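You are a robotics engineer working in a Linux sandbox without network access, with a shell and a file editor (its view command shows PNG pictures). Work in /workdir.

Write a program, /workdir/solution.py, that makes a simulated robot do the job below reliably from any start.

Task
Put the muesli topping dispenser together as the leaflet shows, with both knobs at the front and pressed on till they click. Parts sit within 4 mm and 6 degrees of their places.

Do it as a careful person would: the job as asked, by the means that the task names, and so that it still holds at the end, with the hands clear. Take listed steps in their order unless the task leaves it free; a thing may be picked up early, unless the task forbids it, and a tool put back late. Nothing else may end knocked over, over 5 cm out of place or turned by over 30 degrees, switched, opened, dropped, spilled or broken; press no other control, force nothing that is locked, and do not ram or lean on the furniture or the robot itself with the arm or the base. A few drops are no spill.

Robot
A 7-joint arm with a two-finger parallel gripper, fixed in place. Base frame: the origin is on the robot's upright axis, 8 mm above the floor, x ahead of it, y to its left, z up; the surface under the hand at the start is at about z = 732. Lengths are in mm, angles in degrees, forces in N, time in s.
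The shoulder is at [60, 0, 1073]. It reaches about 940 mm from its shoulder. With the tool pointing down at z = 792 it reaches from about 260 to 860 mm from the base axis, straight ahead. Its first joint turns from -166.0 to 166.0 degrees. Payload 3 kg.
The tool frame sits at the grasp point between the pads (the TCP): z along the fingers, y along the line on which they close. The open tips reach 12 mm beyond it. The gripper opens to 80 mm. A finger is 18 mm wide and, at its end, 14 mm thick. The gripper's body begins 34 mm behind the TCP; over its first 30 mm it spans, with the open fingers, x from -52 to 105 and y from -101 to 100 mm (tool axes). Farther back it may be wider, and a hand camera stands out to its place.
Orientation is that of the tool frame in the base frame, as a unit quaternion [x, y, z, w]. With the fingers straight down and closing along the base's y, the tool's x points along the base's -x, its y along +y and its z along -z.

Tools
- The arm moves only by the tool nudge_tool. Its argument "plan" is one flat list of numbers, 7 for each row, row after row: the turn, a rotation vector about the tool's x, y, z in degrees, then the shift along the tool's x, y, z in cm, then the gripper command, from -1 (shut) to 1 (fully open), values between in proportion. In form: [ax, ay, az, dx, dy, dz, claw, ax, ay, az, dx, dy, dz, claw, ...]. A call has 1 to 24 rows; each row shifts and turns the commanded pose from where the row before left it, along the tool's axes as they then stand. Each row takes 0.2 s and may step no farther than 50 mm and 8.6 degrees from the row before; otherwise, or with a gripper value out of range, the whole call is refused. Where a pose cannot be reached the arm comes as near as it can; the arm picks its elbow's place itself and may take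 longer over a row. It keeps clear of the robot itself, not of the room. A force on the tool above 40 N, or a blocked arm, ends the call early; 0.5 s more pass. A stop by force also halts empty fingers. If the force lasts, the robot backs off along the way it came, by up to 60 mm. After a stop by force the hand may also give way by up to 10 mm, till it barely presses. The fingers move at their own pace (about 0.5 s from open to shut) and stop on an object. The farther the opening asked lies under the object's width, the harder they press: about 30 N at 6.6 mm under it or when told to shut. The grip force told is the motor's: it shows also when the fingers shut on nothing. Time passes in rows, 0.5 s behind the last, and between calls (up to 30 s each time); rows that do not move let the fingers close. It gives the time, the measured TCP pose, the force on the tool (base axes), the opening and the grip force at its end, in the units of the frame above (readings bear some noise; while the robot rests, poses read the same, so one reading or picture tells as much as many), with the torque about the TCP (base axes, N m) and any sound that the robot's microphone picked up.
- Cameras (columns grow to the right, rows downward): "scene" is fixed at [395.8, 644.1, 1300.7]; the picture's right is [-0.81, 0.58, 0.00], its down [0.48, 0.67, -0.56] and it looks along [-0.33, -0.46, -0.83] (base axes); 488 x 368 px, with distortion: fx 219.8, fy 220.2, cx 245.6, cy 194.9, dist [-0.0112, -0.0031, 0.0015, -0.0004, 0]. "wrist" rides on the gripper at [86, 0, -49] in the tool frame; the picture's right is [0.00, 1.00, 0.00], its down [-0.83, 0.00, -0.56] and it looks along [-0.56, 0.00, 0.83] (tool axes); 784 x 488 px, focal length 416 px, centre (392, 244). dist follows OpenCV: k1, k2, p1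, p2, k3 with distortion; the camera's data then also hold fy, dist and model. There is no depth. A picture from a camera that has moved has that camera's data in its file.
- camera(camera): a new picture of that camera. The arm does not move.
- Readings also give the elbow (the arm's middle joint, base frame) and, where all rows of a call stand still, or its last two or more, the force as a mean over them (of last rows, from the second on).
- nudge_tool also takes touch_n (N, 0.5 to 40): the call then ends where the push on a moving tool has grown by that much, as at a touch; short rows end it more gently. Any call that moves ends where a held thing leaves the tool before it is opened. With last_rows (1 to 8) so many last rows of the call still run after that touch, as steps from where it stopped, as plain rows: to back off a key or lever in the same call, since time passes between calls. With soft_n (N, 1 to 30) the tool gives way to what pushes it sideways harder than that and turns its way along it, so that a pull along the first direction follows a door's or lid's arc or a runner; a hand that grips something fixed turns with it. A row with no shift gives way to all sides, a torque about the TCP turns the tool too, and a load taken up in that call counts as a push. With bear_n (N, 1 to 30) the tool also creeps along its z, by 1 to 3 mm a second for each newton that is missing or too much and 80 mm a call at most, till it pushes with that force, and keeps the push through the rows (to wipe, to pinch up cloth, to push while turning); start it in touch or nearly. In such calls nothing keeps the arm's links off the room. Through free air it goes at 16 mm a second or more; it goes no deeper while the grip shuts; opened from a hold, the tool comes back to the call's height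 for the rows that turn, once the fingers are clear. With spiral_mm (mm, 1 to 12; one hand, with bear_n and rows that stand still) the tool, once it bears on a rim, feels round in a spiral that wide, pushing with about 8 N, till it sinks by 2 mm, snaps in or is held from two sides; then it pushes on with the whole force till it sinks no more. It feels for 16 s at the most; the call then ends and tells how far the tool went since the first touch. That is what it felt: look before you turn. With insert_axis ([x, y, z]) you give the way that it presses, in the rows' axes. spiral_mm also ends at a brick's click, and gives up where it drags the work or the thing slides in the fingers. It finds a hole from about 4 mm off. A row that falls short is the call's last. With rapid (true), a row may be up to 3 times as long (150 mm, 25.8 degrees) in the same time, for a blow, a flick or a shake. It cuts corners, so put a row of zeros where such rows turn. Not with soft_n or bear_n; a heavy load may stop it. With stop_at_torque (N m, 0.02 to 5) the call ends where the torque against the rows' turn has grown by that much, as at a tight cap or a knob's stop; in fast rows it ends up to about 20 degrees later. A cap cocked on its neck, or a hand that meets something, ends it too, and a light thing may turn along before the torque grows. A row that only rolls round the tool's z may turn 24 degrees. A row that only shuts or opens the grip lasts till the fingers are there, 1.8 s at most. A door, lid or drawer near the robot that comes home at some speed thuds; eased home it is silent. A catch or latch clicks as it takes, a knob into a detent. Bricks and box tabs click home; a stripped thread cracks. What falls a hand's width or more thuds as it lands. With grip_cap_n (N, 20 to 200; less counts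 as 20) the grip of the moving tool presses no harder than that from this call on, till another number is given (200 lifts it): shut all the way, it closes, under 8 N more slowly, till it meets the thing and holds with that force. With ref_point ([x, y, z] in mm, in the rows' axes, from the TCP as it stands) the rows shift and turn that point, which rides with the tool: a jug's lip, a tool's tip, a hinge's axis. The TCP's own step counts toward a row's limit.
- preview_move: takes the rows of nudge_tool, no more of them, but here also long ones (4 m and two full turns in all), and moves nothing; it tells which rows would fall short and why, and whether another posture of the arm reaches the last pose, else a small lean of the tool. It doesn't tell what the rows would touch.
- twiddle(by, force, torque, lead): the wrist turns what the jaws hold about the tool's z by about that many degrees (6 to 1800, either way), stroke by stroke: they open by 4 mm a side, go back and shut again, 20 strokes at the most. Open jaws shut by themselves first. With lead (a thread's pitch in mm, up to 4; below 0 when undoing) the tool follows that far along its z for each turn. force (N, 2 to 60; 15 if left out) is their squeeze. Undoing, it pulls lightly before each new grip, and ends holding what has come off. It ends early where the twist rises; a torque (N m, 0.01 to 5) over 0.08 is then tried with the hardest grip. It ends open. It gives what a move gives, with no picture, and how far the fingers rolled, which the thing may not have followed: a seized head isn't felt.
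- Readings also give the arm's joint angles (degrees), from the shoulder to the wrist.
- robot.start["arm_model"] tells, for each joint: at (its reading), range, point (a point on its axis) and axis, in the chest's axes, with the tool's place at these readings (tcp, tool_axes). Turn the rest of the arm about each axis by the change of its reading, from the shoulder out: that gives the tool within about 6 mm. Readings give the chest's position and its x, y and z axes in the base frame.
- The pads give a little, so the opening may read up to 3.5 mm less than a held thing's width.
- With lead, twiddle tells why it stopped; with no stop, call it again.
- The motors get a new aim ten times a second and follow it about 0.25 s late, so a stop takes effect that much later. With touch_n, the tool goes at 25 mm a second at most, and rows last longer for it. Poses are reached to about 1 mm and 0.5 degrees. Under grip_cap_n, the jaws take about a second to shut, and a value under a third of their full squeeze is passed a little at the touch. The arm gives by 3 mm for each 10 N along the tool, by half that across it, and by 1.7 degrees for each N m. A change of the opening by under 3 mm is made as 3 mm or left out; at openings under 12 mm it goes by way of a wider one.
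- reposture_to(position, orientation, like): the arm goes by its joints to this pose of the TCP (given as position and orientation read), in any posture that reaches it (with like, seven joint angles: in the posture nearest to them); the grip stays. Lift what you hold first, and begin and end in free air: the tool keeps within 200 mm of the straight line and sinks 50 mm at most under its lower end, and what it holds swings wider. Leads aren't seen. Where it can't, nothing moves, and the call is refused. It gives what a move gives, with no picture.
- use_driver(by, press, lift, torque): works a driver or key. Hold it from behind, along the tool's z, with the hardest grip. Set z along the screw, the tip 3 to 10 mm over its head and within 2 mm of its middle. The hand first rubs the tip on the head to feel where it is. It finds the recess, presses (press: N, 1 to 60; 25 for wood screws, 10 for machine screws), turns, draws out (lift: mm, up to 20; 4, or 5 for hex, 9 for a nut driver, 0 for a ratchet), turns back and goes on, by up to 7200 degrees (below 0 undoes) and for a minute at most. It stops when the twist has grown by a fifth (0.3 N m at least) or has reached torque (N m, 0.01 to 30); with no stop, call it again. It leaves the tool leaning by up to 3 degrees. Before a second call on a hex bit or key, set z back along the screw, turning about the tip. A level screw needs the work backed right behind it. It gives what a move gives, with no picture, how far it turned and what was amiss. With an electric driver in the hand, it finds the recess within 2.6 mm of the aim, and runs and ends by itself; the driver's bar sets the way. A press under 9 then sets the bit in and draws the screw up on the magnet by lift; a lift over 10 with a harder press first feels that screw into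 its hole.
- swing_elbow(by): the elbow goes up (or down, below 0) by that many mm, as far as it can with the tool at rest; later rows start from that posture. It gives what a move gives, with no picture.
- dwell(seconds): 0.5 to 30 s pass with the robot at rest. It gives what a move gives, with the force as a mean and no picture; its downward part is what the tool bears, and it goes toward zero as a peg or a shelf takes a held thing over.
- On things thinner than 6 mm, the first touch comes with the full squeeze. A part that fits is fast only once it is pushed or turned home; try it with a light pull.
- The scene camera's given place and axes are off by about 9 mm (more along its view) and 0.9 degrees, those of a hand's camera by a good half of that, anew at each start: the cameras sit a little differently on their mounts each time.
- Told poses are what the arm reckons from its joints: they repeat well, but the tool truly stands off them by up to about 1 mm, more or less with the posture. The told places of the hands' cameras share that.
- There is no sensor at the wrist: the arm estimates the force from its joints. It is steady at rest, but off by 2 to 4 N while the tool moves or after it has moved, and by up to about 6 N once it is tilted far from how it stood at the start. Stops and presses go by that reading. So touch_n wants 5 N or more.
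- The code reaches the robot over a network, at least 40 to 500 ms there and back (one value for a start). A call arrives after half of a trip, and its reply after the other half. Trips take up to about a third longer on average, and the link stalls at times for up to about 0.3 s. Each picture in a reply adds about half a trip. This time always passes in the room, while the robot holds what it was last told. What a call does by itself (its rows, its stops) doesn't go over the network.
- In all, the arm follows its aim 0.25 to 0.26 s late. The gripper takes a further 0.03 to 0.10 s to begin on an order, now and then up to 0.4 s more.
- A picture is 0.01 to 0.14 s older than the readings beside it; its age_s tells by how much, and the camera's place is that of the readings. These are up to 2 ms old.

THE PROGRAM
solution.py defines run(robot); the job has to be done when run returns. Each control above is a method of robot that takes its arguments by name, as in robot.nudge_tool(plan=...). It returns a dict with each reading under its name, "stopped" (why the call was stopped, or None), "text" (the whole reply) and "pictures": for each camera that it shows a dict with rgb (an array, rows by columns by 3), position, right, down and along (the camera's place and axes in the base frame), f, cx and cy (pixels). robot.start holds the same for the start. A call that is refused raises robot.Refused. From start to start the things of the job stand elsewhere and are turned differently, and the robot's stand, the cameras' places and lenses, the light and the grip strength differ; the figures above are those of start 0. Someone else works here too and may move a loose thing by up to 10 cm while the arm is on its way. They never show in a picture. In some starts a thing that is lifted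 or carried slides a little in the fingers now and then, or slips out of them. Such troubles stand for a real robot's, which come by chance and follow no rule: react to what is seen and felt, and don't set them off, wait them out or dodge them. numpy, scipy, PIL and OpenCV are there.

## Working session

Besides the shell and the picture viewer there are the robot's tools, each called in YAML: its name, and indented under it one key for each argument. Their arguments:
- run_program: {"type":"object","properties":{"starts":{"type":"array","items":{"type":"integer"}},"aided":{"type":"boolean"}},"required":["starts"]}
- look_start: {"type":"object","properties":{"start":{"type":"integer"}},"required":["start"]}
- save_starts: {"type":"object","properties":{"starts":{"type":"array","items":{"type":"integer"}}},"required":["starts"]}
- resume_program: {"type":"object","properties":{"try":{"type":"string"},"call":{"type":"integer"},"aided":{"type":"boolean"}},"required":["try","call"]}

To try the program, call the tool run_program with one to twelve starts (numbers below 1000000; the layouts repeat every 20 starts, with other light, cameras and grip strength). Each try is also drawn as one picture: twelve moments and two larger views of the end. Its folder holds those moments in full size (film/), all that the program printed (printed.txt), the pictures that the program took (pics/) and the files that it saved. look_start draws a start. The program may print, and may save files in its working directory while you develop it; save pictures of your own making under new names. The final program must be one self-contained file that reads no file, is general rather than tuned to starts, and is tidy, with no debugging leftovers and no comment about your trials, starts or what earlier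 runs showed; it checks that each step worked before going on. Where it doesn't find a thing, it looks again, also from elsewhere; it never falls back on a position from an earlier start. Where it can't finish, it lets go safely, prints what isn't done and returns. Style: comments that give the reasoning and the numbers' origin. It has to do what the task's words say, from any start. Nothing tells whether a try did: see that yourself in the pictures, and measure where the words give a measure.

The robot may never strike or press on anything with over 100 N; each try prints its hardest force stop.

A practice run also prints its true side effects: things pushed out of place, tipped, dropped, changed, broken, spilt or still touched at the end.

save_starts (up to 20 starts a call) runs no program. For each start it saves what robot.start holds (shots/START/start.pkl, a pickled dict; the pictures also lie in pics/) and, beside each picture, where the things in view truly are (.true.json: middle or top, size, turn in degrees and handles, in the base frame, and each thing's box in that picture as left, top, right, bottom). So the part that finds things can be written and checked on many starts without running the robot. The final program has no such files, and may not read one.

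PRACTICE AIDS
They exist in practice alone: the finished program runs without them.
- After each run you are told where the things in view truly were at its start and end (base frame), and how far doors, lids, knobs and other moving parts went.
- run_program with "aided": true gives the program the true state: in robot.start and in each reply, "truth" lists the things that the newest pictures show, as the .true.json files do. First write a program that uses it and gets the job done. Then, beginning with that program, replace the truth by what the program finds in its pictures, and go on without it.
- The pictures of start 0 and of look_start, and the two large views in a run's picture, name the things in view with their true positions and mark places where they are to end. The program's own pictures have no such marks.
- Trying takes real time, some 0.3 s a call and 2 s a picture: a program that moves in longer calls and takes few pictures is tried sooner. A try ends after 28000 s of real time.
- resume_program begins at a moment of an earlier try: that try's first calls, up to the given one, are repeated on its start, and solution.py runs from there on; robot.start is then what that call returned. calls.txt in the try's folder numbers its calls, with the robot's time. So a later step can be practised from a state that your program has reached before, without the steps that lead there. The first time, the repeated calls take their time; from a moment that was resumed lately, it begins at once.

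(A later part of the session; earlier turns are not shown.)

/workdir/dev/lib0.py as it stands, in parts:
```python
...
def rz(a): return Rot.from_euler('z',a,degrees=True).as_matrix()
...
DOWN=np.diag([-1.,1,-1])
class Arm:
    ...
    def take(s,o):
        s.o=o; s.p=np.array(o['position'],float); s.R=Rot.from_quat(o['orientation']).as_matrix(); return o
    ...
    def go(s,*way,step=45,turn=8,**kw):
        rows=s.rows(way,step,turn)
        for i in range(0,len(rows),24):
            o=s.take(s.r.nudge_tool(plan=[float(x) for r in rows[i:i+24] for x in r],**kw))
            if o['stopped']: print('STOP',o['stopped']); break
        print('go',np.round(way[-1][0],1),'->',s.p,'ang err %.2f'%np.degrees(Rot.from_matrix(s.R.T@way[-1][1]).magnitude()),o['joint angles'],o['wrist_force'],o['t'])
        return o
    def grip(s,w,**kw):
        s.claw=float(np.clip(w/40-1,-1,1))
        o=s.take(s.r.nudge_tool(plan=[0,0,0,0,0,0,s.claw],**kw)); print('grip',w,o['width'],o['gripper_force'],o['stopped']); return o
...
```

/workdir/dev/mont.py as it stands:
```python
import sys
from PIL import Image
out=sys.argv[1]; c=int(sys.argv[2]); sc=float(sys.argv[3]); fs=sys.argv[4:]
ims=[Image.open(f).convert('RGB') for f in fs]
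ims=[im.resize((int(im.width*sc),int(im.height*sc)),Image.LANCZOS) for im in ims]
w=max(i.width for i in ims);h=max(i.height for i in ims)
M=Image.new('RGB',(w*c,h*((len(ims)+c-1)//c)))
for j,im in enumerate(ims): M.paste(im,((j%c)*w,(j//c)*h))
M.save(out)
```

View /tmp/a.png

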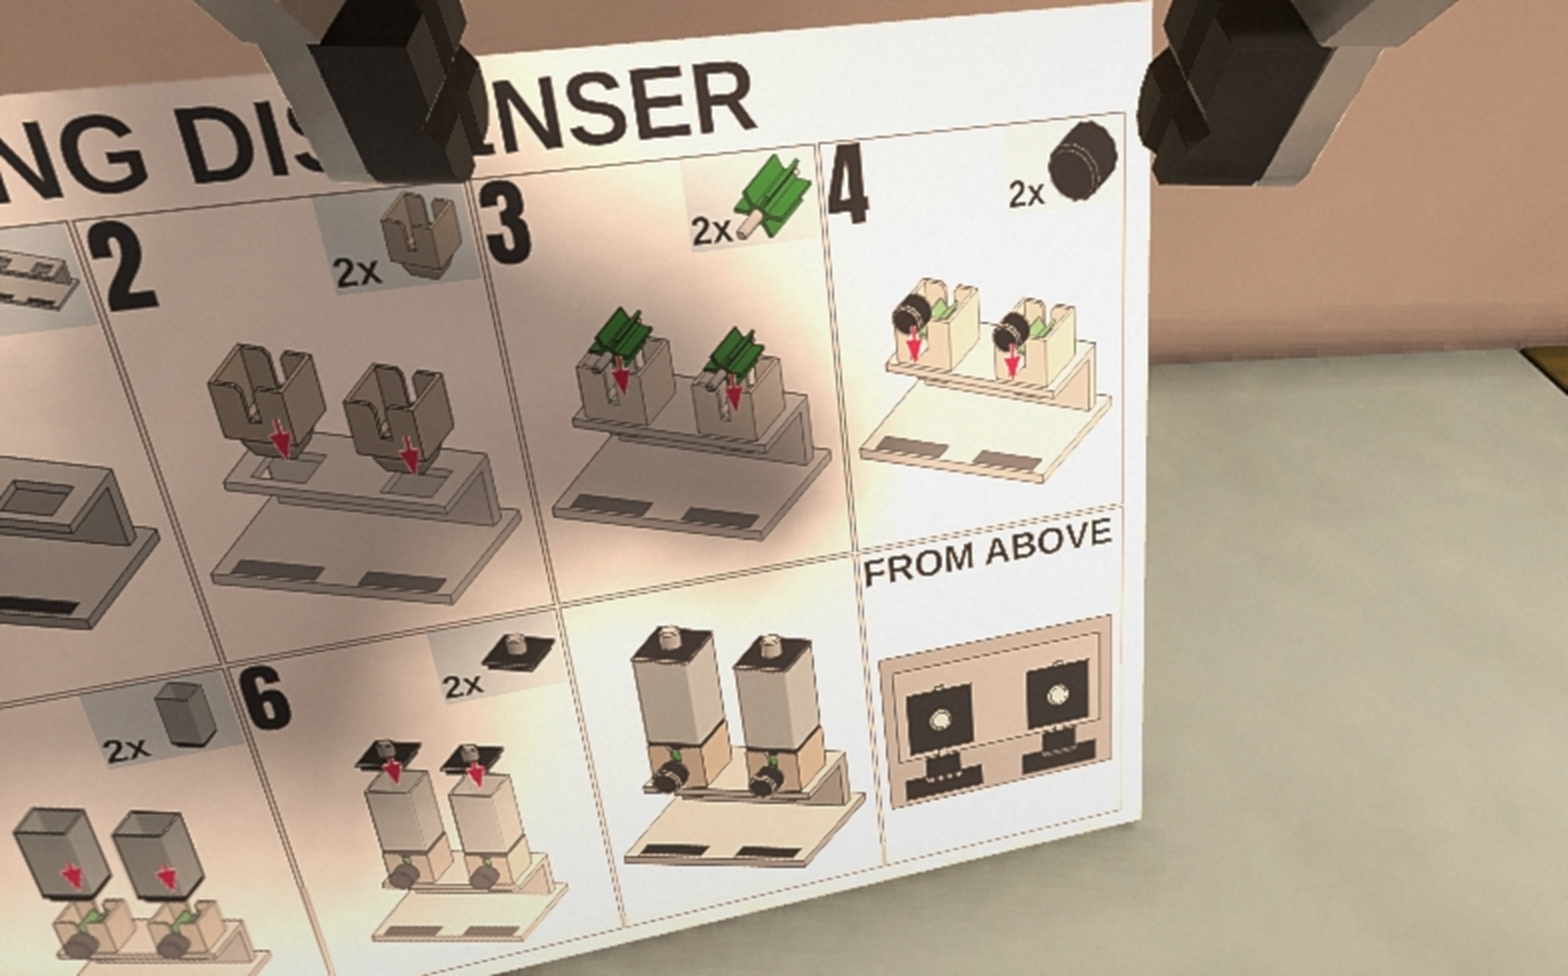

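View /tmp/b.png

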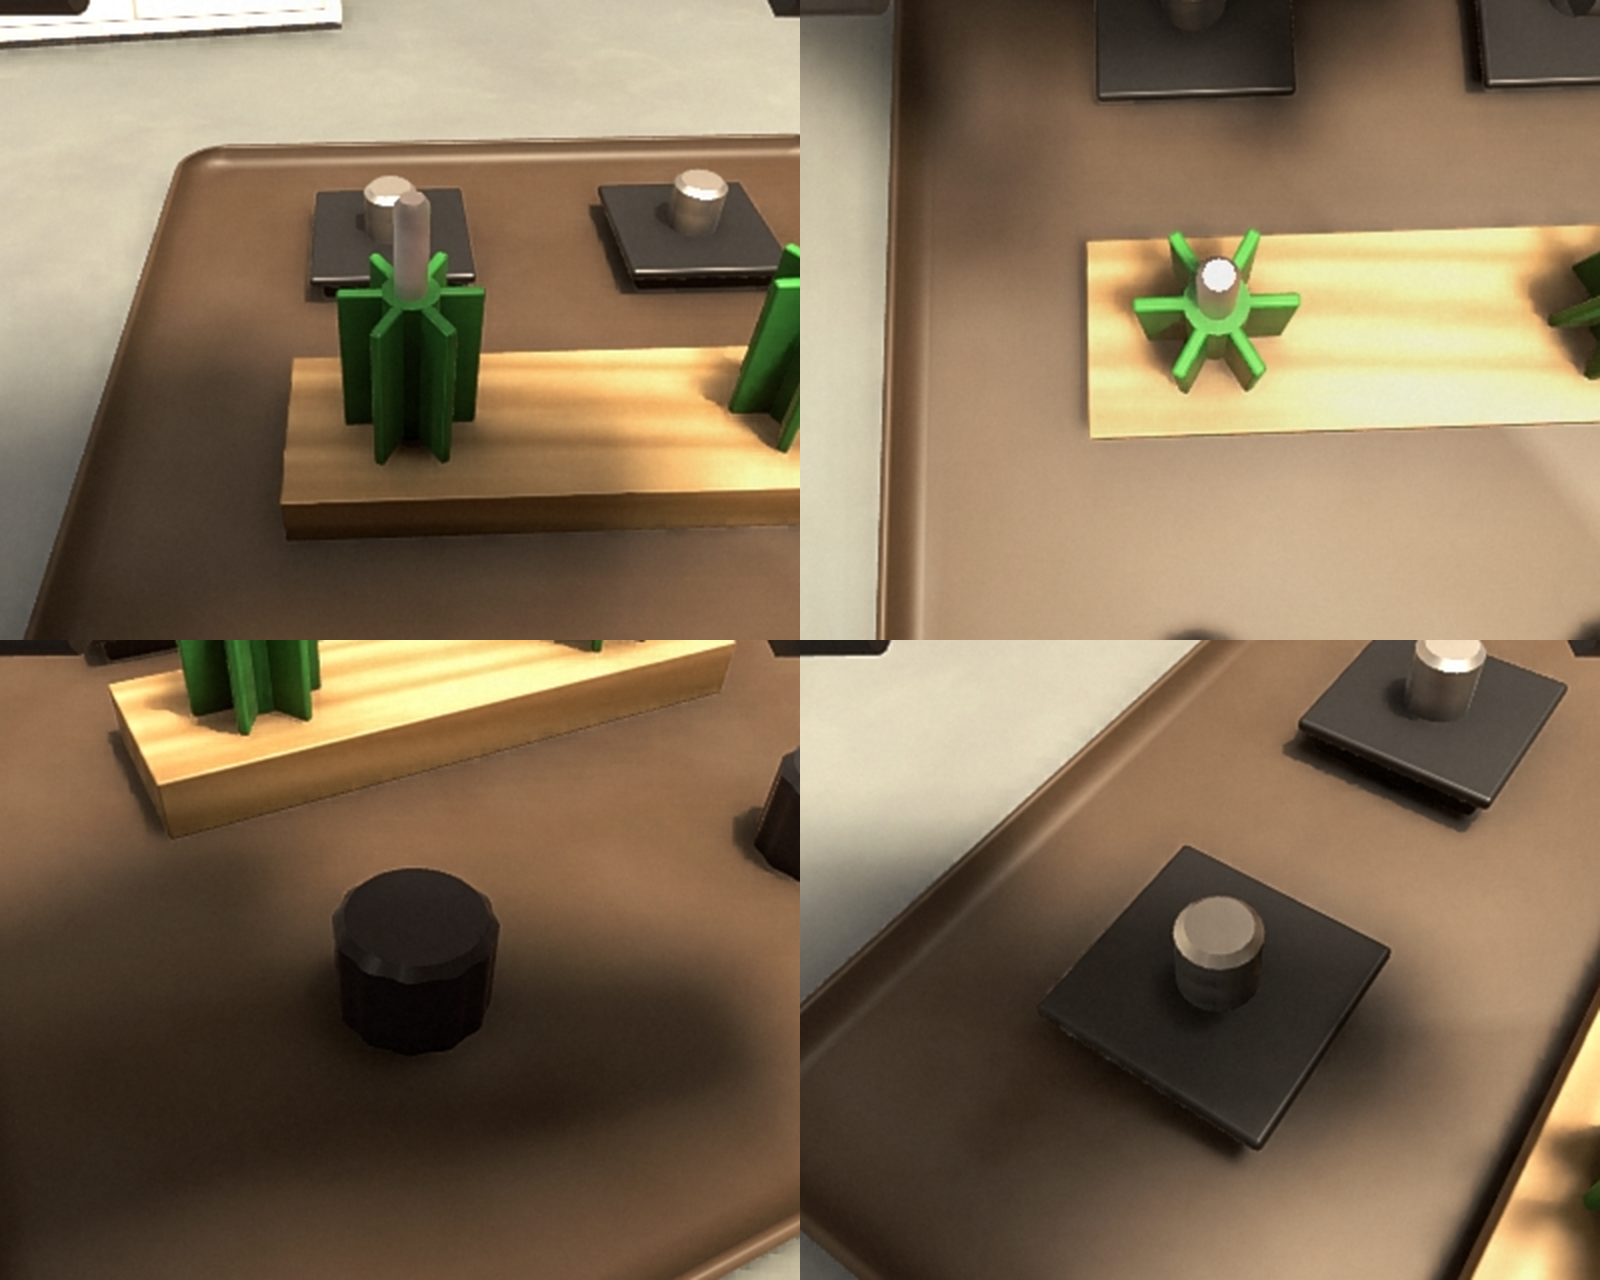

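View /tmp/c.png

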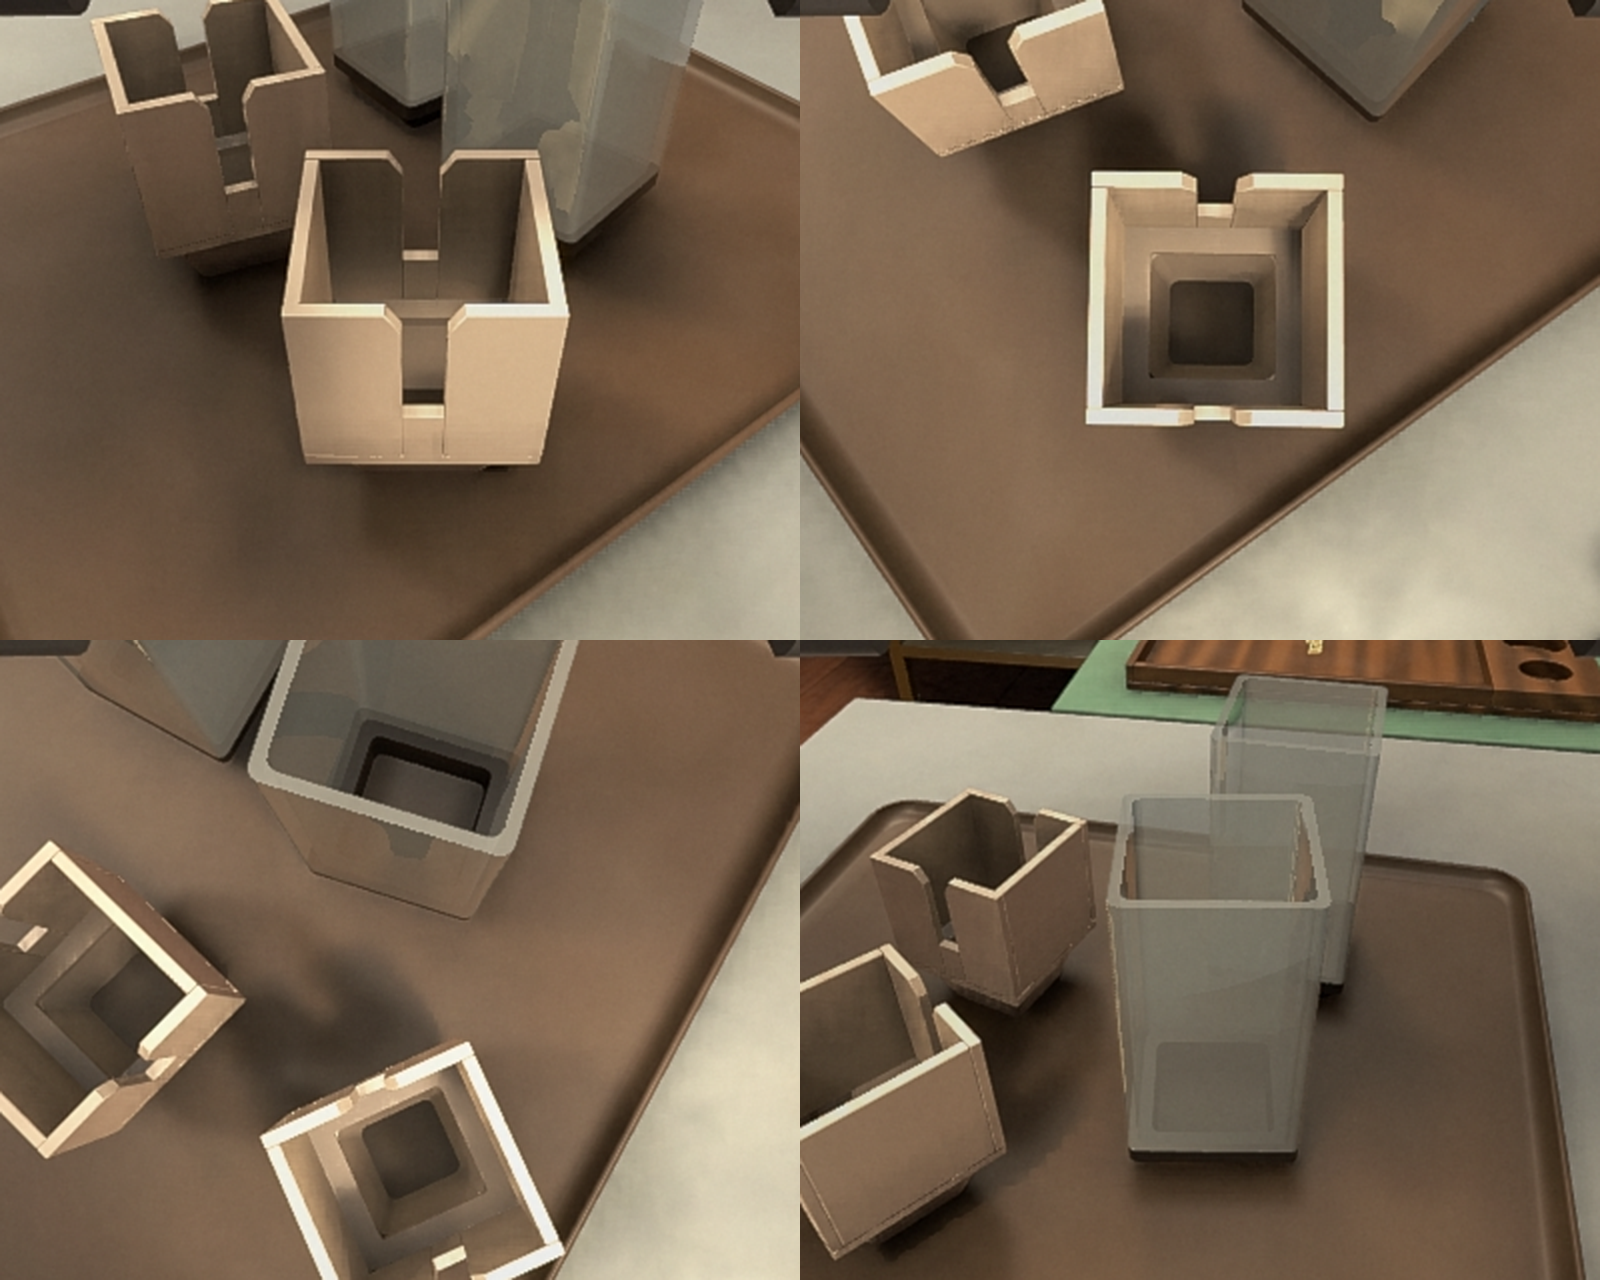

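```bash
cd /workdir; cat dev/lib0.py > solution.py; cat >> solution.py <<'EOF'
def run(robot):
    a=Arm(robot)
    S=np.array([345,494,732.]); ex=rz(-36)[:,0]; ey=rz(-36)[:,1]; ez=np.array([0,0,1.])
    R=rz(54)@DOWN
    a.go((S-60*ey+200*ez,R))
    for w in (80,60,40,20,0):
        a.grip(w); o=robot.dwell(seconds=0.5); print(o['position'],o['width']); robot.camera(camera='wrist')
    robot.camera(camera='scene')
    a.go((S-60*ey+76*ez,R))
    for i in range(3):
        o=robot.nudge_tool(plan=[0,0,0,0,0,0,-1]); print(o['position'],o['orientation'],o['wrist_force'])
    a.take(o)
    o=a.go((S-10*ey+76*ez,R),touch_n=6)
    print(o['text'])
    for i in range(8):
        o=robot.nudge_tool(plan=[0,0,0,-0.1,0,0,-1]+[0,0,0,0,0,0,-1]*2); print(np.round((o['position']-S)@ey,2),o['wrist_force'],o['stopped'])
        if np.linalg.norm(o['wrist_force'])>28: break
    a.take(o)
    a.go((S-60*ey+76*ez,R),(S-60*ey+200*ez,R))
    o=robot.camera(camera='wrist'); print([t for t in o['truth'] if 'stand' in t['name']])
    print(robot.preview_move(plan=[0,0,0,-50,0,0,1]))
EOF
```

```text
(no output)
```

run_program:
  starts: [0]
  aided: true

```text
start 0: the program ran to its end; ended at 33 s after 33 calls; force stops 0; side effects: none; picture: runs/004_start0/film.png
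truly, at the start (base frame, mm): cream chute middle [41.0, 653.0, 771.0], turned -144.0 degrees; green paddle wheel middle [545.0, 323.0, 781.0], turned -34.0 degrees; clear hopper middle [78.0, 760.0, 791.0], turned -39.0 degrees; hopper lid middle [594.0, 401.0, 751.0], turned -34.0 degrees; cream chute middle [118.0, 593.0, 771.0], turned -165.0 degrees; green paddle wheel middle [628.0, 268.0, 781.0], turned -34.0 degrees; clear hopper middle [137.0, 696.0, 791.0], turned 63.0 degrees; hopper lid middle [681.0, 343.0, 751.0], turned -34.0 degrees; black knob middle [492.0, 248.0, 747.0], turned 146.0 degrees; black knob middle [579.0, 190.0, 747.0], turned 146.0 degrees; dispenser stand middle [345.0, 494.0, 770.0], turned -36.0 degrees
truly, at the end (base frame, mm): cream chute middle [41.0, 653.0, 771.0], turned -144.0 degrees; green paddle wheel middle [545.0, 323.0, 781.0], turned -34.0 degrees; clear hopper middle [78.0, 760.0, 791.0], turned -39.0 degrees; hopper lid middle [594.0, 401.0, 751.0], turned -34.0 degrees; cream chute middle [118.0, 593.0, 771.0], turned -165.0 degrees; green paddle wheel middle [628.0, 268.0, 781.0], turned -34.0 degrees; clear hopper middle [137.0, 696.0, 791.0], turned 63.0 degrees; hopper lid middle [681.0, 343.0, 751.0], turned -34.0 degrees; black knob middle [492.0, 248.0, 747.0], turned 146.0 degrees; black knob middle [579.0, 190.0, 747.0], turned 146.0 degrees; dispenser stand middle [347.0, 496.0, 770.0], turned -36.0 degrees; wheel rest middle [586.0, 295.0, 744.0], turned -34.0 degrees; wheel tray middle [586.0, 295.0, 738.0], turned -34.0 degrees; chute tray middle [86.0, 679.0, 738.0], turned -39.0 degrees; topping dispenser leaflet middle [554.0, 773.0, 865.0], turned -27.0 degrees
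807.0]}]
{'stopped': None, 'text': 'would fall short: row 1 (row 1: the arm is stretched; short by 209.0 mm and 0.0 degrees; no clear posture reaches the last pose from here)', 'would fall short': 'row 1 (row 1: the arm is stretched; short by 209.0 mm and 0.0 degrees; no clear posture reaches the last pose from here)', 'truth': [{'name': 'cream chute', 'centre': [41.0, 653.0, 771.0], 'size': [54.0, 54.0, 69.0], 'yaw': -144.0, 'tilt': 0, 'foot_top_z': [736.0, 805.0]}, {'name': 'green paddle wheel', 'centre': [545.0, 323.0, 781.0], 'size': [34.0, 31.0, 77.0], 'yaw': -34.0, 'tilt': 0, 'foot_top_z': [742.0, 819.0]}, {'name': 'clear hopper', 'centre': [78.0, 760.0, 791.0], 'size': [54.0, 54.0, 110.0], 'yaw': -39.0, 'tilt': 0, 'foot_top_z': [736.0, 846.0]}, {'name': 'hopper lid', 'centre': [594.0, 401.0, 751.0], 'size': [54.0, 54.0, 29.0], 'yaw': -34.0, 'tilt': 0, 'foot_top_z': [736.0, 765.0]}, {'name': 'cream chute', 'centre': [118.0, 593.0, 771.0], 'size': [54.0, 54.0, 69.0], 'yaw': -165.0, 'tilt': 0, 'foot_top_z': [736.0, 805.0]}, {'name': 'green paddle wheel', 'centre': [628.0, 268.0, 781.0], 'size': [34.0, 31.0, 77.0], 'yaw': -34.0, 'tilt': 0, 'foot_top_z': [742.0, 819.0]}, {'name': 'clear hopper', 'centre': [137.0, 696.0, 791.0], 'size': [54.0, 54.0, 110.0], 'yaw': 63.0, 'tilt': 0, 'foot_top_z': [736.0, 846.0]}, {'name': 'hopper lid', 'centre': [681.0, 343.0, 751.0], 'size': [54.0, 54.0, 29.0], 'yaw': -34.0, 'tilt': 0, 'foot_top_z': [736.0, 765.0]}, {'name': 'black knob', 'centre': [492.0, 248.0, 747.0], 'size': [29.0, 29.0, 21.0], 'yaw': 146.0, 'tilt': 0, 'foot_top_z': [736.0, 757.0]}, {'name': 'black knob', 'centre': [579.0, 190.0, 747.0], 'size': [29.0, 29.0, 21.0], 'yaw': 146.0, 'tilt': 0, 'foot_top_z': [736.0, 757.0]}, {'name': 'dispenser stand', 'centre': [347.0, 496.0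, 770.0], 'size': [192.0, 135.0, 75.0], 'yaw': -36.0, 'tilt': 0, 'foot_top_z': [732.0, 807.0]}, {'name': 'wheel rest', 'centre': [586.0, 295.0, 744.0], 'size': [163.0, 50.0, 15.0], 'yaw': -34.0, 'tilt': 0, 'foot_top_z': [736.0, 752.0]}, {'name': 'wheel tray', 'centre': [586.0, 295.0, 738.0], 'size': [272.0, 325.0, 11.0], 'yaw': -34.0, 'tilt': 0, 'foot_top_z': [732.0, 744.0]}, {'name': 'chute tray', 'centre': [86.0, 679.0, 738.0], 'size': [272.0, 325.0, 11.0], 'yaw': -39.0, 'tilt': 0, 'foot_top_z': [732.0, 744.0]}, {'name': 'topping dispenser leaflet', 'centre': [554.0, 773.0, 865.0], 'size': [420.0, 193.0, 265.0], 'yaw': -27.0, 'tilt': 0, 'foot_top_z': [732.0, 998.0]}], 'pictures': {}}
```

```bash
cd /workdir; cut -c1-170 runs/004_start0/printed.txt | head -45; python3 dev/mont.py /tmp/a.png 3 0.6 $(ls runs/004_start0/pics/*.png | tail -n +3| head -6)
```

```text
go [309.7 445.5 932. ] -> [310.1 445.6 932.1] ang err 0.28 [62.6, 5.6, -1.9, 134.2, 0.2, 40.4, 6.5] [0.5, -0.4, -0.6] 2.0
grip 80 80.1 0.1 None
[309.7, 445.2, 931.9] 80.1
grip 60 60.1 0.1 None
[309.7, 445.2, 931.9] 60.1
grip 40 40.0 0.0 None
[309.7, 445.2, 931.9] 40.0
grip 20 20.0 0.1 None
[309.7, 445.2, 931.9] 20.0
grip 0 0.0 23.7 None
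[309.7, 445.2, 931.9] 0.0
go [309.7 445.5 808. ] -> [309.5 446.  809. ] ang err 0.15 [63.7, 22.0, -2.6, 134.5, 2.3, 23.6, 5.3] [-0.2, -0.7, -0.4] 16.0
[309.5, 445.5, 808.7] [-0.454, 0.891, -0.001, 0.0] [-0.1, -0.5, -0.2]
[309.6, 445.5, 808.7] [-0.453, 0.891, -0.001, 0.0] [0.0, -0.5, -0.1]
[309.6, 445.5, 808.7] [-0.453, 0.891, -0.001, 0.0] [-0.1, -0.3, -0.1]
STOP stopped in row 2: the force on the tool changed by as much as was asked; the commanded pose now lies on the row's line, as far along as the tool got
go [339.1 485.9 808. ] -> [323.8 466.3 807.8] ang err 0.32 [63.2, 24.8, -2.4, 129.4, 2.1, 26.1, 5.1] [-0.7, -0.1, -0.9] 20.7
t: 20.7
position: [323.8, 466.3, 807.8]
orientation: [-0.454, 0.891, -0.002, -0.002]
wrist_force: [-0.7, -0.1, -0.9]
ft_torque: [-0.03, -0.02, -0.05]
width: 0.0
gripper_force: 23.4
joint angles: [63.2, 24.8, -2.4, 129.4, 2.1, 26.1, 5.1]
elbow: [157.0, 184.0, 1324.9]
joints allow a turn about the tool's z of: [150.0, -260.0]
chest position: [-0.2, -0.0, 1072.9]
chest axes: [[1.0, 0.0, 0.0], [0.0, 1.0, 0.0], [0.0, 0.0, 1.0]]
stopped in row 2: the force on the tool changed by as much as was asked; the commanded pose now lies on the row's line, as far along as the tool got
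-34.95 [-1.1, -2.3, -1.3] None
-34.87 [-3.0, -4.8, 0.0] None
-34.87 [-4.5, -7.0, 0.9] None
-34.87 [-6.0, -9.5, 2.0] None
-34.87 [-7.3, -11.1, 0.7] None
-34.81 [-8.9, -13.6, 1.6] None
-32.99 [-8.2, -12.3, 2.3] None
-32.55 [-9.4, -14.0, 4.7] None
go [309.7 445.5 932. ] -> [313.8 448.1 932.3] ang err 0.62 [62.1, 5.9, -1.6, 134.0, 0.7, 39.6, 5.9] [0.0, -0.5, -2.7] 32.4
[{'name': 'dispenser stand', 'centre': [347.0, 496.0, 770.0], 'size': [192.0, 135.0, 75.0], 'yaw': -36.0, 'tilt': 0, 'foot_top_z': [732.0, 807.0]}]
{'stopped': None, 'text': 'would fall short: row 1 (row 1: the arm is stretched; short by 209.0 mm and 0.0 degrees; no clear posture reaches the last pose from here)', 'w
```

View /workdir/runs/004_start0/film.png

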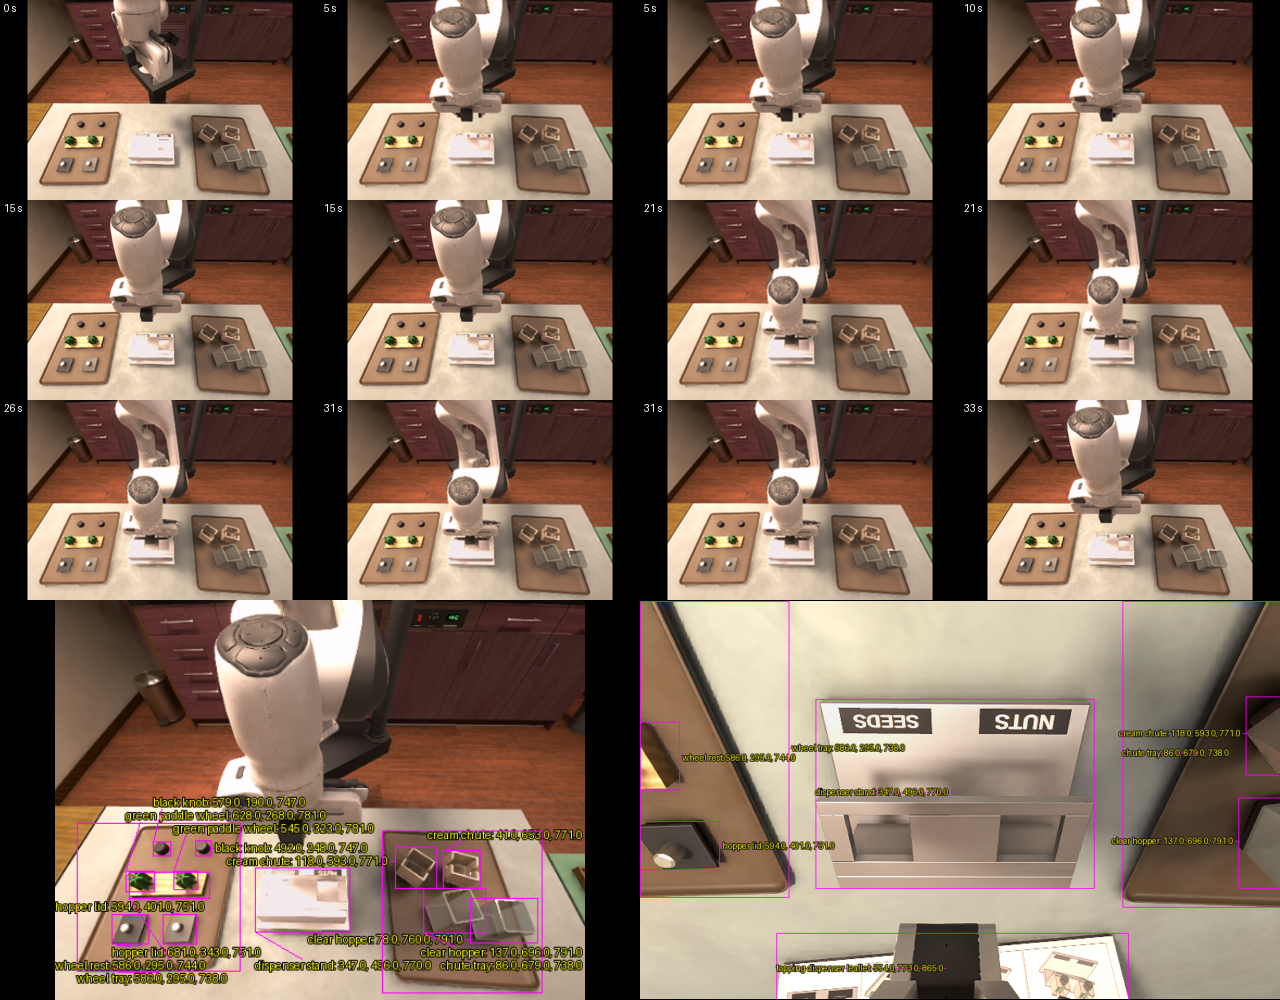

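```bash
cd /workdir; cat dev/lib0.py > solution.py; cat >> solution.py <<'EOF'
def run(robot):
    a=Arm(robot); ez=np.array([0,0,1.])
    T=robot.start['truth']
    g=lambda n:[t for t in T if n in t['name']]
    k=g('knob')[0]; w=max(g('paddle'),key=lambda t:t['foot_top_z'][1])
    R=rz(k['yaw']-90)@DOWN
    K=np.array([*k['centre'][:2],k['foot_top_z'][1]]); W=np.array([*w['centre'][:2],w['foot_top_z'][1]])
    import builtins; log=open('log.txt','w'); P=builtins.print
    globals()['print']=lambda *x:P(*x,file=log,flush=True)
    def go(*w,**kw):
        o=a.go(*w,**kw); a.take(robot.dwell(seconds=0.5)); return o
    go((K+150*ez,R)); a.grip(50); go((K+20*ez,R)); go((K-6*ez,R)); a.grip(0)
    go((K+120*ez,R),(W+40*ez,R)); robot.camera(camera='wrist'); go((W+18*ez,R))
    res=[]
    for i in range(50):
        o=robot.nudge_tool(plan=[0,0,0,0,0,0.06,-1]+[0,0,0,0,0,0,-1]*2)
        ex={k:v for k,v in o.items() if 'sound' in k or 'hear' in k}
        print(round(o['position'][2]-W[2],1),o['wrist_force'],o['stopped'],ex)
        res.append('%.1f:%.0f%s'%(W[2]+k['size'][2]-6-o['position'][2],o['wrist_force'][2],'*' if 'click' in o['text'] else ''))
        if 'click' in o['text']: print(o['text'])
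        if np.linalg.norm(o['wrist_force'])>30: break
    P(k['size'],o['width'],o['gripper_force'],' '.join(res))
    a.take(o); a.grip(60); go((W+100*ez,R)); robot.camera(camera='wrist')
EOF
```

```text
(no output)
```

run_program:
  starts: [0,1,4]
  aided: true

```text
start 0: the program ran to its end; ended at 84 s after 67 calls; force stops 0; side effects: none; picture: runs/005_start0/film.png
truly, at the start (base frame, mm): cream chute middle [41.0, 653.0, 771.0], turned -144.0 degrees; green paddle wheel middle [545.0, 323.0, 781.0], turned -34.0 degrees; clear hopper middle [78.0, 760.0, 791.0], turned -39.0 degrees; hopper lid middle [594.0, 401.0, 751.0], turned -34.0 degrees; cream chute middle [118.0, 593.0, 771.0], turned -165.0 degrees; green paddle wheel middle [628.0, 268.0, 781.0], turned -34.0 degrees; clear hopper middle [137.0, 696.0, 791.0], turned 63.0 degrees; hopper lid middle [681.0, 343.0, 751.0], turned -34.0 degrees; black knob middle [492.0, 248.0, 747.0], turned 146.0 degrees; black knob middle [579.0, 190.0, 747.0], turned 146.0 degrees; dispenser stand middle [345.0, 494.0, 770.0], turned -36.0 degrees
truly, at the end (base frame, mm): cream chute middle [41.0, 653.0, 771.0], turned -144.0 degrees; green paddle wheel middle [547.0, 324.0, 781.0], turned -34.0 degrees; clear hopper middle [78.0, 760.0, 791.0], turned -39.0 degrees; hopper lid middle [594.0, 401.0, 751.0], turned -34.0 degrees; cream chute middle [118.0, 593.0, 771.0], turned -165.0 degrees; green paddle wheel middle [629.0, 268.0, 781.0], turned -34.0 degrees; clear hopper middle [137.0, 696.0, 791.0], turned 63.0 degrees; hopper lid middle [681.0, 343.0, 751.0], turned -34.0 degrees; black knob middle [547.0, 324.0, 817.0], turned 146.0 degrees; wheel rest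 middle [587.0, 296.0, 744.0], turned -34.0 degrees; wheel tray middle [587.0, 296.0, 738.0], turned -34.0 degrees; dispenser stand middle [345.0, 494.0, 770.0], turned -36.0 degrees
[29.0, 29.0, 21.0] 28.8 30.5 -2.7:-1 -1.6:-1 -1.6:-1 -0.5:0 -0.5:0 0.4:2 1.4:1 1.3:1 2.5:1 2.5:2 3.5:2 3.5:1 4.6:2 5.6:1 5.6:1 6.6:0 6.5:0 7.7:-0 8.2:1 9.1:1 9.1:1 10.3:-1 10.3:-1 11.4:0 11.4:0 12.1:-0 12.1:2 12.1:1 12.1:4 12.2:6 12.2:6 12.2:7 12.2:7 12.3:9 12.4:9 12.4:11 12.5:14 12.5:13 12.5:15 12.5:15 12.5:17 12.5:17 12.6:19 13.7:19 13.8:19 13.8:21 13.8:21 13.6:23 13.7:25 13.7:25

start 1: the program ran to its end; ended at 91 s after 65 calls; force stops 0; side effects: none; picture: runs/005_start1/film.png
truly, at the start (base frame, mm): cream chute middle [111.0, 594.0, 777.0], turned 23.0 degrees; green paddle wheel middle [522.0, 142.0, 781.0], turned -23.0 degrees; clear hopper middle [174.0, 660.0, 799.0], turned -41.0 degrees; hopper lid middle [592.0, 282.0, 755.0], turned -45.0 degrees; cream chute middle [165.0, 505.0, 777.0], turned 138.0 degrees; green paddle wheel middle [605.0, 141.0, 788.0], turned -45.0 degrees; clear hopper middle [220.0, 567.0, 799.0], turned -147.0 degrees; hopper lid middle [668.0, 204.0, 755.0], turned -45.0 degrees; black knob middle [464.0, 155.0, 751.0], turned 135.0 degrees; black knob middle [541.0, 78.0, 751.0], turned 135.0 degrees; chute tray middle [183.0, 578.0, 741.0], turned -41.0 degrees; dispenser stand middle [392.0, 389.0, 777.0], turned -47.0 degrees
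truly, at the end (base frame, mm): cream chute middle [111.0, 594.0, 777.0], turned 23.0 degrees; green paddle wheel middle [479.0, 127.0, 756.0], turned -64.0 degrees; clear hopper middle [174.0, 660.0, 799.0], turned -41.0 degrees; hopper lid middle [592.0, 282.0, 755.0], turned -45.0 degrees; cream chute middle [165.0, 505.0, 777.0], turned 138.0 degrees; green paddle wheel middle [607.0, 142.0, 788.0], turned -45.0 degrees; clear hopper middle [220.0, 567.0, 799.0], turned -147.0 degrees; hopper lid middle [669.0, 205.0, 755.0], turned -45.0 degrees; black knob middle [607.0, 142.0, 827.0], turned 134.0 degrees; black knob middle [542.0, 78.0, 751.0], turned 135.0 degrees; wheel rest middle [568.0, 180.0, 748.0], turned -45.0 degrees; wheel tray middle [567.0, 180.0, 741.0], turned -45.0 degrees; dispenser stand middle [392.0, 389.0, 777.0], turned -47.0 degrees
[31.0, 31.0, 23.0] 30.8 38.6 -0.2:1 -0.2:1 0.9:1 0.9:1 1.9:2 1.9:2 3.0:2 3.9:2 3.9:2 5.0:2 5.0:2 6.1:2 6.1:2 7.3:2 8.2:2 8.2:2 9.2:2 9.2:2 10.3:2 10.3:2 11.5:2 12.2:3 12.2:2 13.0:4 13.0:4 13.1:6 13.3:8 13.3:8 13.3:10 13.4:10 13.4:12 13.4:12 13.5:14 13.6:16 13.6:16 13.8:18 13.8:18 14.5:19 14.5:21 14.5:21 14.5:23 14.5:23 14.6:25 14.6:27 14.6:27 14.6:29 14.6:29 14.4:31

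start 4: the program ran to its end; ended at 83 s after 67 calls; force stops 0; side effects: none; picture: runs/005_start4/film.png
truly, at the start (base frame, mm): cream chute middle [155.0, 622.0, 778.0], turned -37.0 degrees; green paddle wheel middle [634.0, 276.0, 788.0], turned -38.0 degrees; clear hopper middle [207.0, 672.0, 798.0], turned 131.0 degrees; hopper lid middle [690.0, 355.0, 757.0], turned -38.0 degrees; cream chute middle [253.0, 587.0, 778.0], turned 128.0 degrees; green paddle wheel middle [715.0, 213.0, 788.0], turned -38.0 degrees; clear hopper middle [326.0, 647.0, 798.0], turned -37.0 degrees; hopper lid middle [778.0, 286.0, 757.0], turned -38.0 degrees; black knob middle [571.0, 203.0, 753.0], turned 142.0 degrees; black knob middle [659.0, 134.0, 753.0], turned 142.0 degrees; wheel rest middle [675.0, 244.0, 750.0], turned -38.0 degrees; wheel tray middle [675.0, 244.0, 744.0], turned -38.0 degrees
truly, at the end (base frame, mm): cream chute middle [155.0, 622.0, 778.0], turned -37.0 degrees; green paddle wheel middle [637.0, 277.0, 788.0], turned -38.0 degrees; clear hopper middle [207.0, 672.0, 798.0], turned 131.0 degrees; hopper lid middle [691.0, 355.0, 757.0], turned -38.0 degrees; cream chute middle [253.0, 587.0, 778.0], turned 128.0 degrees; green paddle wheel middle [716.0, 213.0, 788.0], turned -38.0 degrees; clear hopper middle [326.0, 647.0, 798.0], turned -37.0 degrees; hopper lid middle [778.0, 286.0, 757.0], turned -38.0 degrees; black knob middle [637.0, 277.0, 825.0], turned 143.0 degrees; black knob middle [659.0, 134.0, 753.0], turned 142.0 degrees; wheel rest middle [676.0, 245.0, 750.0], turned -38.0 degrees; wheel tray middle [675.0, 245.0, 744.0], turned -38.0 degrees; dispenser stand middle [467.0, 453.0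, 777.0], turned -43.0 degrees; topping dispenser leaflet middle [683.0, 719.0, 870.0], turned -43.0 degrees
[29.0, 29.0, 22.0] 29.4 32.8 -1.2:2 -1.2:2 -0.3:2 -0.3:2 1.0:2 1.0:2 2.1:2 3.1:-1 3.0:-1 4.0:1 4.0:1 4.9:2 6.3:1 6.2:1 7.1:1 7.1:1 8.2:1 8.2:1 9.5:2 10.2:2 10.2:2 11.3:2 11.3:2 12.5:1 12.5:1 12.9:3 12.9:4 13.0:5 13.0:5 13.0:7 12.8:7 12.8:10 12.8:9 12.9:11 12.9:13 12.9:13 13.1:16 13.1:17 13.1:17 13.2:19 13.2:19 13.2:18 13.3:18 13.3:20 13.4:21 13.5:21 14.2:22 14.2:22 14.2:24 14.3:26
```

```bash
cd /workdir; cut -c1-170 runs/005_start0/log.txt | awk 'NR<10 || (NR>30 && NR%2==0) || NR>57'; grep -h "{'" runs/005_start*/log.txt; python3 dev/mont.py /tmp/a.png 2 0.9 $(ls runs/005_start0/pics/*wrist.png | tail -n 2)
```

```text
go [492. 248. 907.] -> [492.3 246.7 907.3] ang err 0.24 [49.4, 7.0, -19.4, 137.6, 4.1, 35.9, -29.5] [-0.9, -0.4, -0.7] 2.1
grip 50 49.9 0.0 None
go [492. 248. 777.] -> [491.9 249.4 776.6] ang err 0.40 [45.8, 26.6, -13.1, 135.5, 18.4, 19.3, -39.1] [-0.3, 1.7, 0.3] 5.6
go [492. 248. 751.] -> [492.  248.1 751.2] ang err 0.40 [44.0, 30.6, -11.1, 134.0, 19.4, 17.0, -40.4] [0.4, -1.6, -2.8] 7.7
grip 0 28.8 29.8 None
go [545. 323. 859.] -> [545.6 322.7 859.5] ang err 0.24 [51.0, 25.0, -17.4, 120.0, 12.1, 36.8, -30.4] [-0.3, -1.9, -1.8] 12.3
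go [545. 323. 837.] -> [545.5 323.3 837.2] ang err 0.21 [50.1, 27.6, -16.1, 119.8, 13.3, 34.2, -31.1] [-1.0, 0.5, -0.4] 14.6
17.7 [2.5, -0.4, -1.0] None {}
16.6 [1.1, -0.2, -1.2] None {}
3.6 [1.3, -1.0, 0.3] None {}
2.9 [-0.2, -0.8, 1.6] None {}
2.9 [-0.8, -0.8, 3.7] None {}
2.8 [-1.4, -1.2, 5.5] None {}
2.8 [-0.9, -0.6, 7.2] None {}
2.6 [-1.2, -0.8, 9.1] None {}
2.5 [-2.5, -2.0, 13.5] None {}
2.5 [-2.0, -2.8, 15.4] None {}
2.5 [-2.4, -1.5, 16.9] None {}
2.4 [-1.9, -2.2, 18.9] None {}
1.2 [-1.5, -1.7, 19.1] None {}
1.2 [-2.5, -1.0, 21.1] None {}
1.3 [-1.6, -1.8, 24.8] None {}
grip 60 59.8 0.1 None
go [545. 323. 919.] -> [543.4 321.8 905.5] ang err 0.74 [50.6, 19.4, -17.3, 119.9, 8.6, 42.4, -28.6] [0.7, -0.1, -1.1] 82.5
1.3 [-1.8, -1.8, 19.0] None {'heard': 'snap'}
2.5 [-2.1, -1.1, 19.3] None {'heard': 'snap'}
1.8 [-7.2, -2.0, 22.2] None {'heard': 'snap'}
```

View /tmp/a.png

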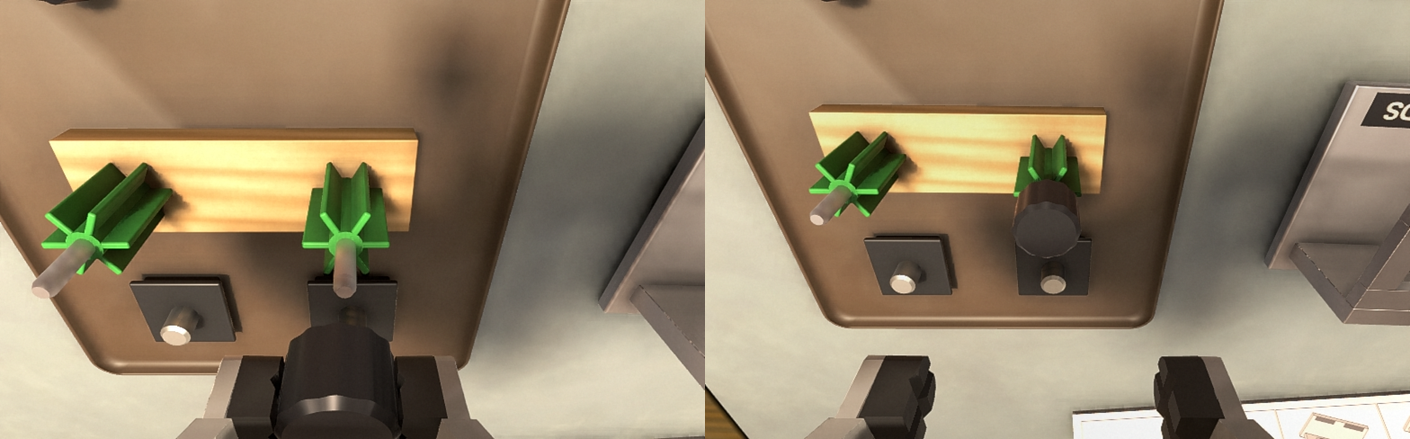

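```bash
cd /workdir; cat > dev/io_.py <<'EOF'
import json,glob,numpy as np,cv2
from PIL import Image
def loadpic(f):
    d=json.load(open(f[:-4]+'.json')); d['rgb']=np.array(Image.open(f).convert('RGB')); return d
def proj(pic,P):
    M=np.array([pic['right'],pic['down'],pic['along']]); q=(np.asarray(P,float)-pic['position'])@M.T
    return np.stack([q[...,0]/q[...,2]*pic['f']+pic['cx'],q[...,1]/q[...,2]*pic['f']+pic['cy']],-1)
def plane(pic,O,ex,ey,xr,yr,k=4,grid=10):
    xs=np.arange(xr[0],xr[1],1/k); ys=np.arange(yr[1],yr[0],-1/k)
    X,Y=np.meshgrid(xs,ys); uv=proj(pic,O+X[...,None]*ex+Y[...,None]*ey).astype(np.float32)-0.5
    im=cv2.remap(pic['rgb'],uv[...,0],uv[...,1],cv2.INTER_CUBIC)
    for x in range(int(np.ceil(xr[0]/grid)*grid),xr[1],grid):
        for y in range(int(np.ceil(yr[0]/grid)*grid),yr[1],grid):
            cv2.circle(im,(int((x-xr[0])*k),int((yr[1]-y)*k)),2 if x%(5*grid)==0 and y%(5*grid)==0 else 1,(255,0,0) if x and y else (0,0,255),-1)
    return im
EOF
python3 - <<'EOF'
import sys; sys.path.insert(0,'dev')
from io_ import *; from lib0 import *
p=loadpic('runs/002_start0/pics/011_wrist.png'); q=loadpic('runs/002_start0/pics/009_wrist.png'); s=0.962
ex=rz(-36)[:,0]*s; ey=rz(-36)[:,1]*s
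ims=[np.hstack([plane(r,np.array([345,494,z]),ex,ey,(-110,110),(-80,80),3) for z in (807,740)]) for r in (p,q)]
Image.fromarray(np.vstack(ims)).save('/tmp/a.png')
fs=sorted(glob.glob('runs/004_start0/pics/*wrist.png'))
a=Image.open(fs[1]).crop((80,380,240,488)).resize((640,432),Image.BICUBIC); b=Image.open(fs[1]).crop((520,380,680,488)).resize((640,432),Image.BICUBIC)
c=Image.open(fs[4]).crop((220,380,540,488)).resize((1280,432),Image.BICUBIC)
M=np.vstack([np.hstack([a,b]),c]); Image.fromarray((255*(M/255.)**0.6).astype(np.uint8)).save('/tmp/b.png')
EOF
```

```text
(no output)
```

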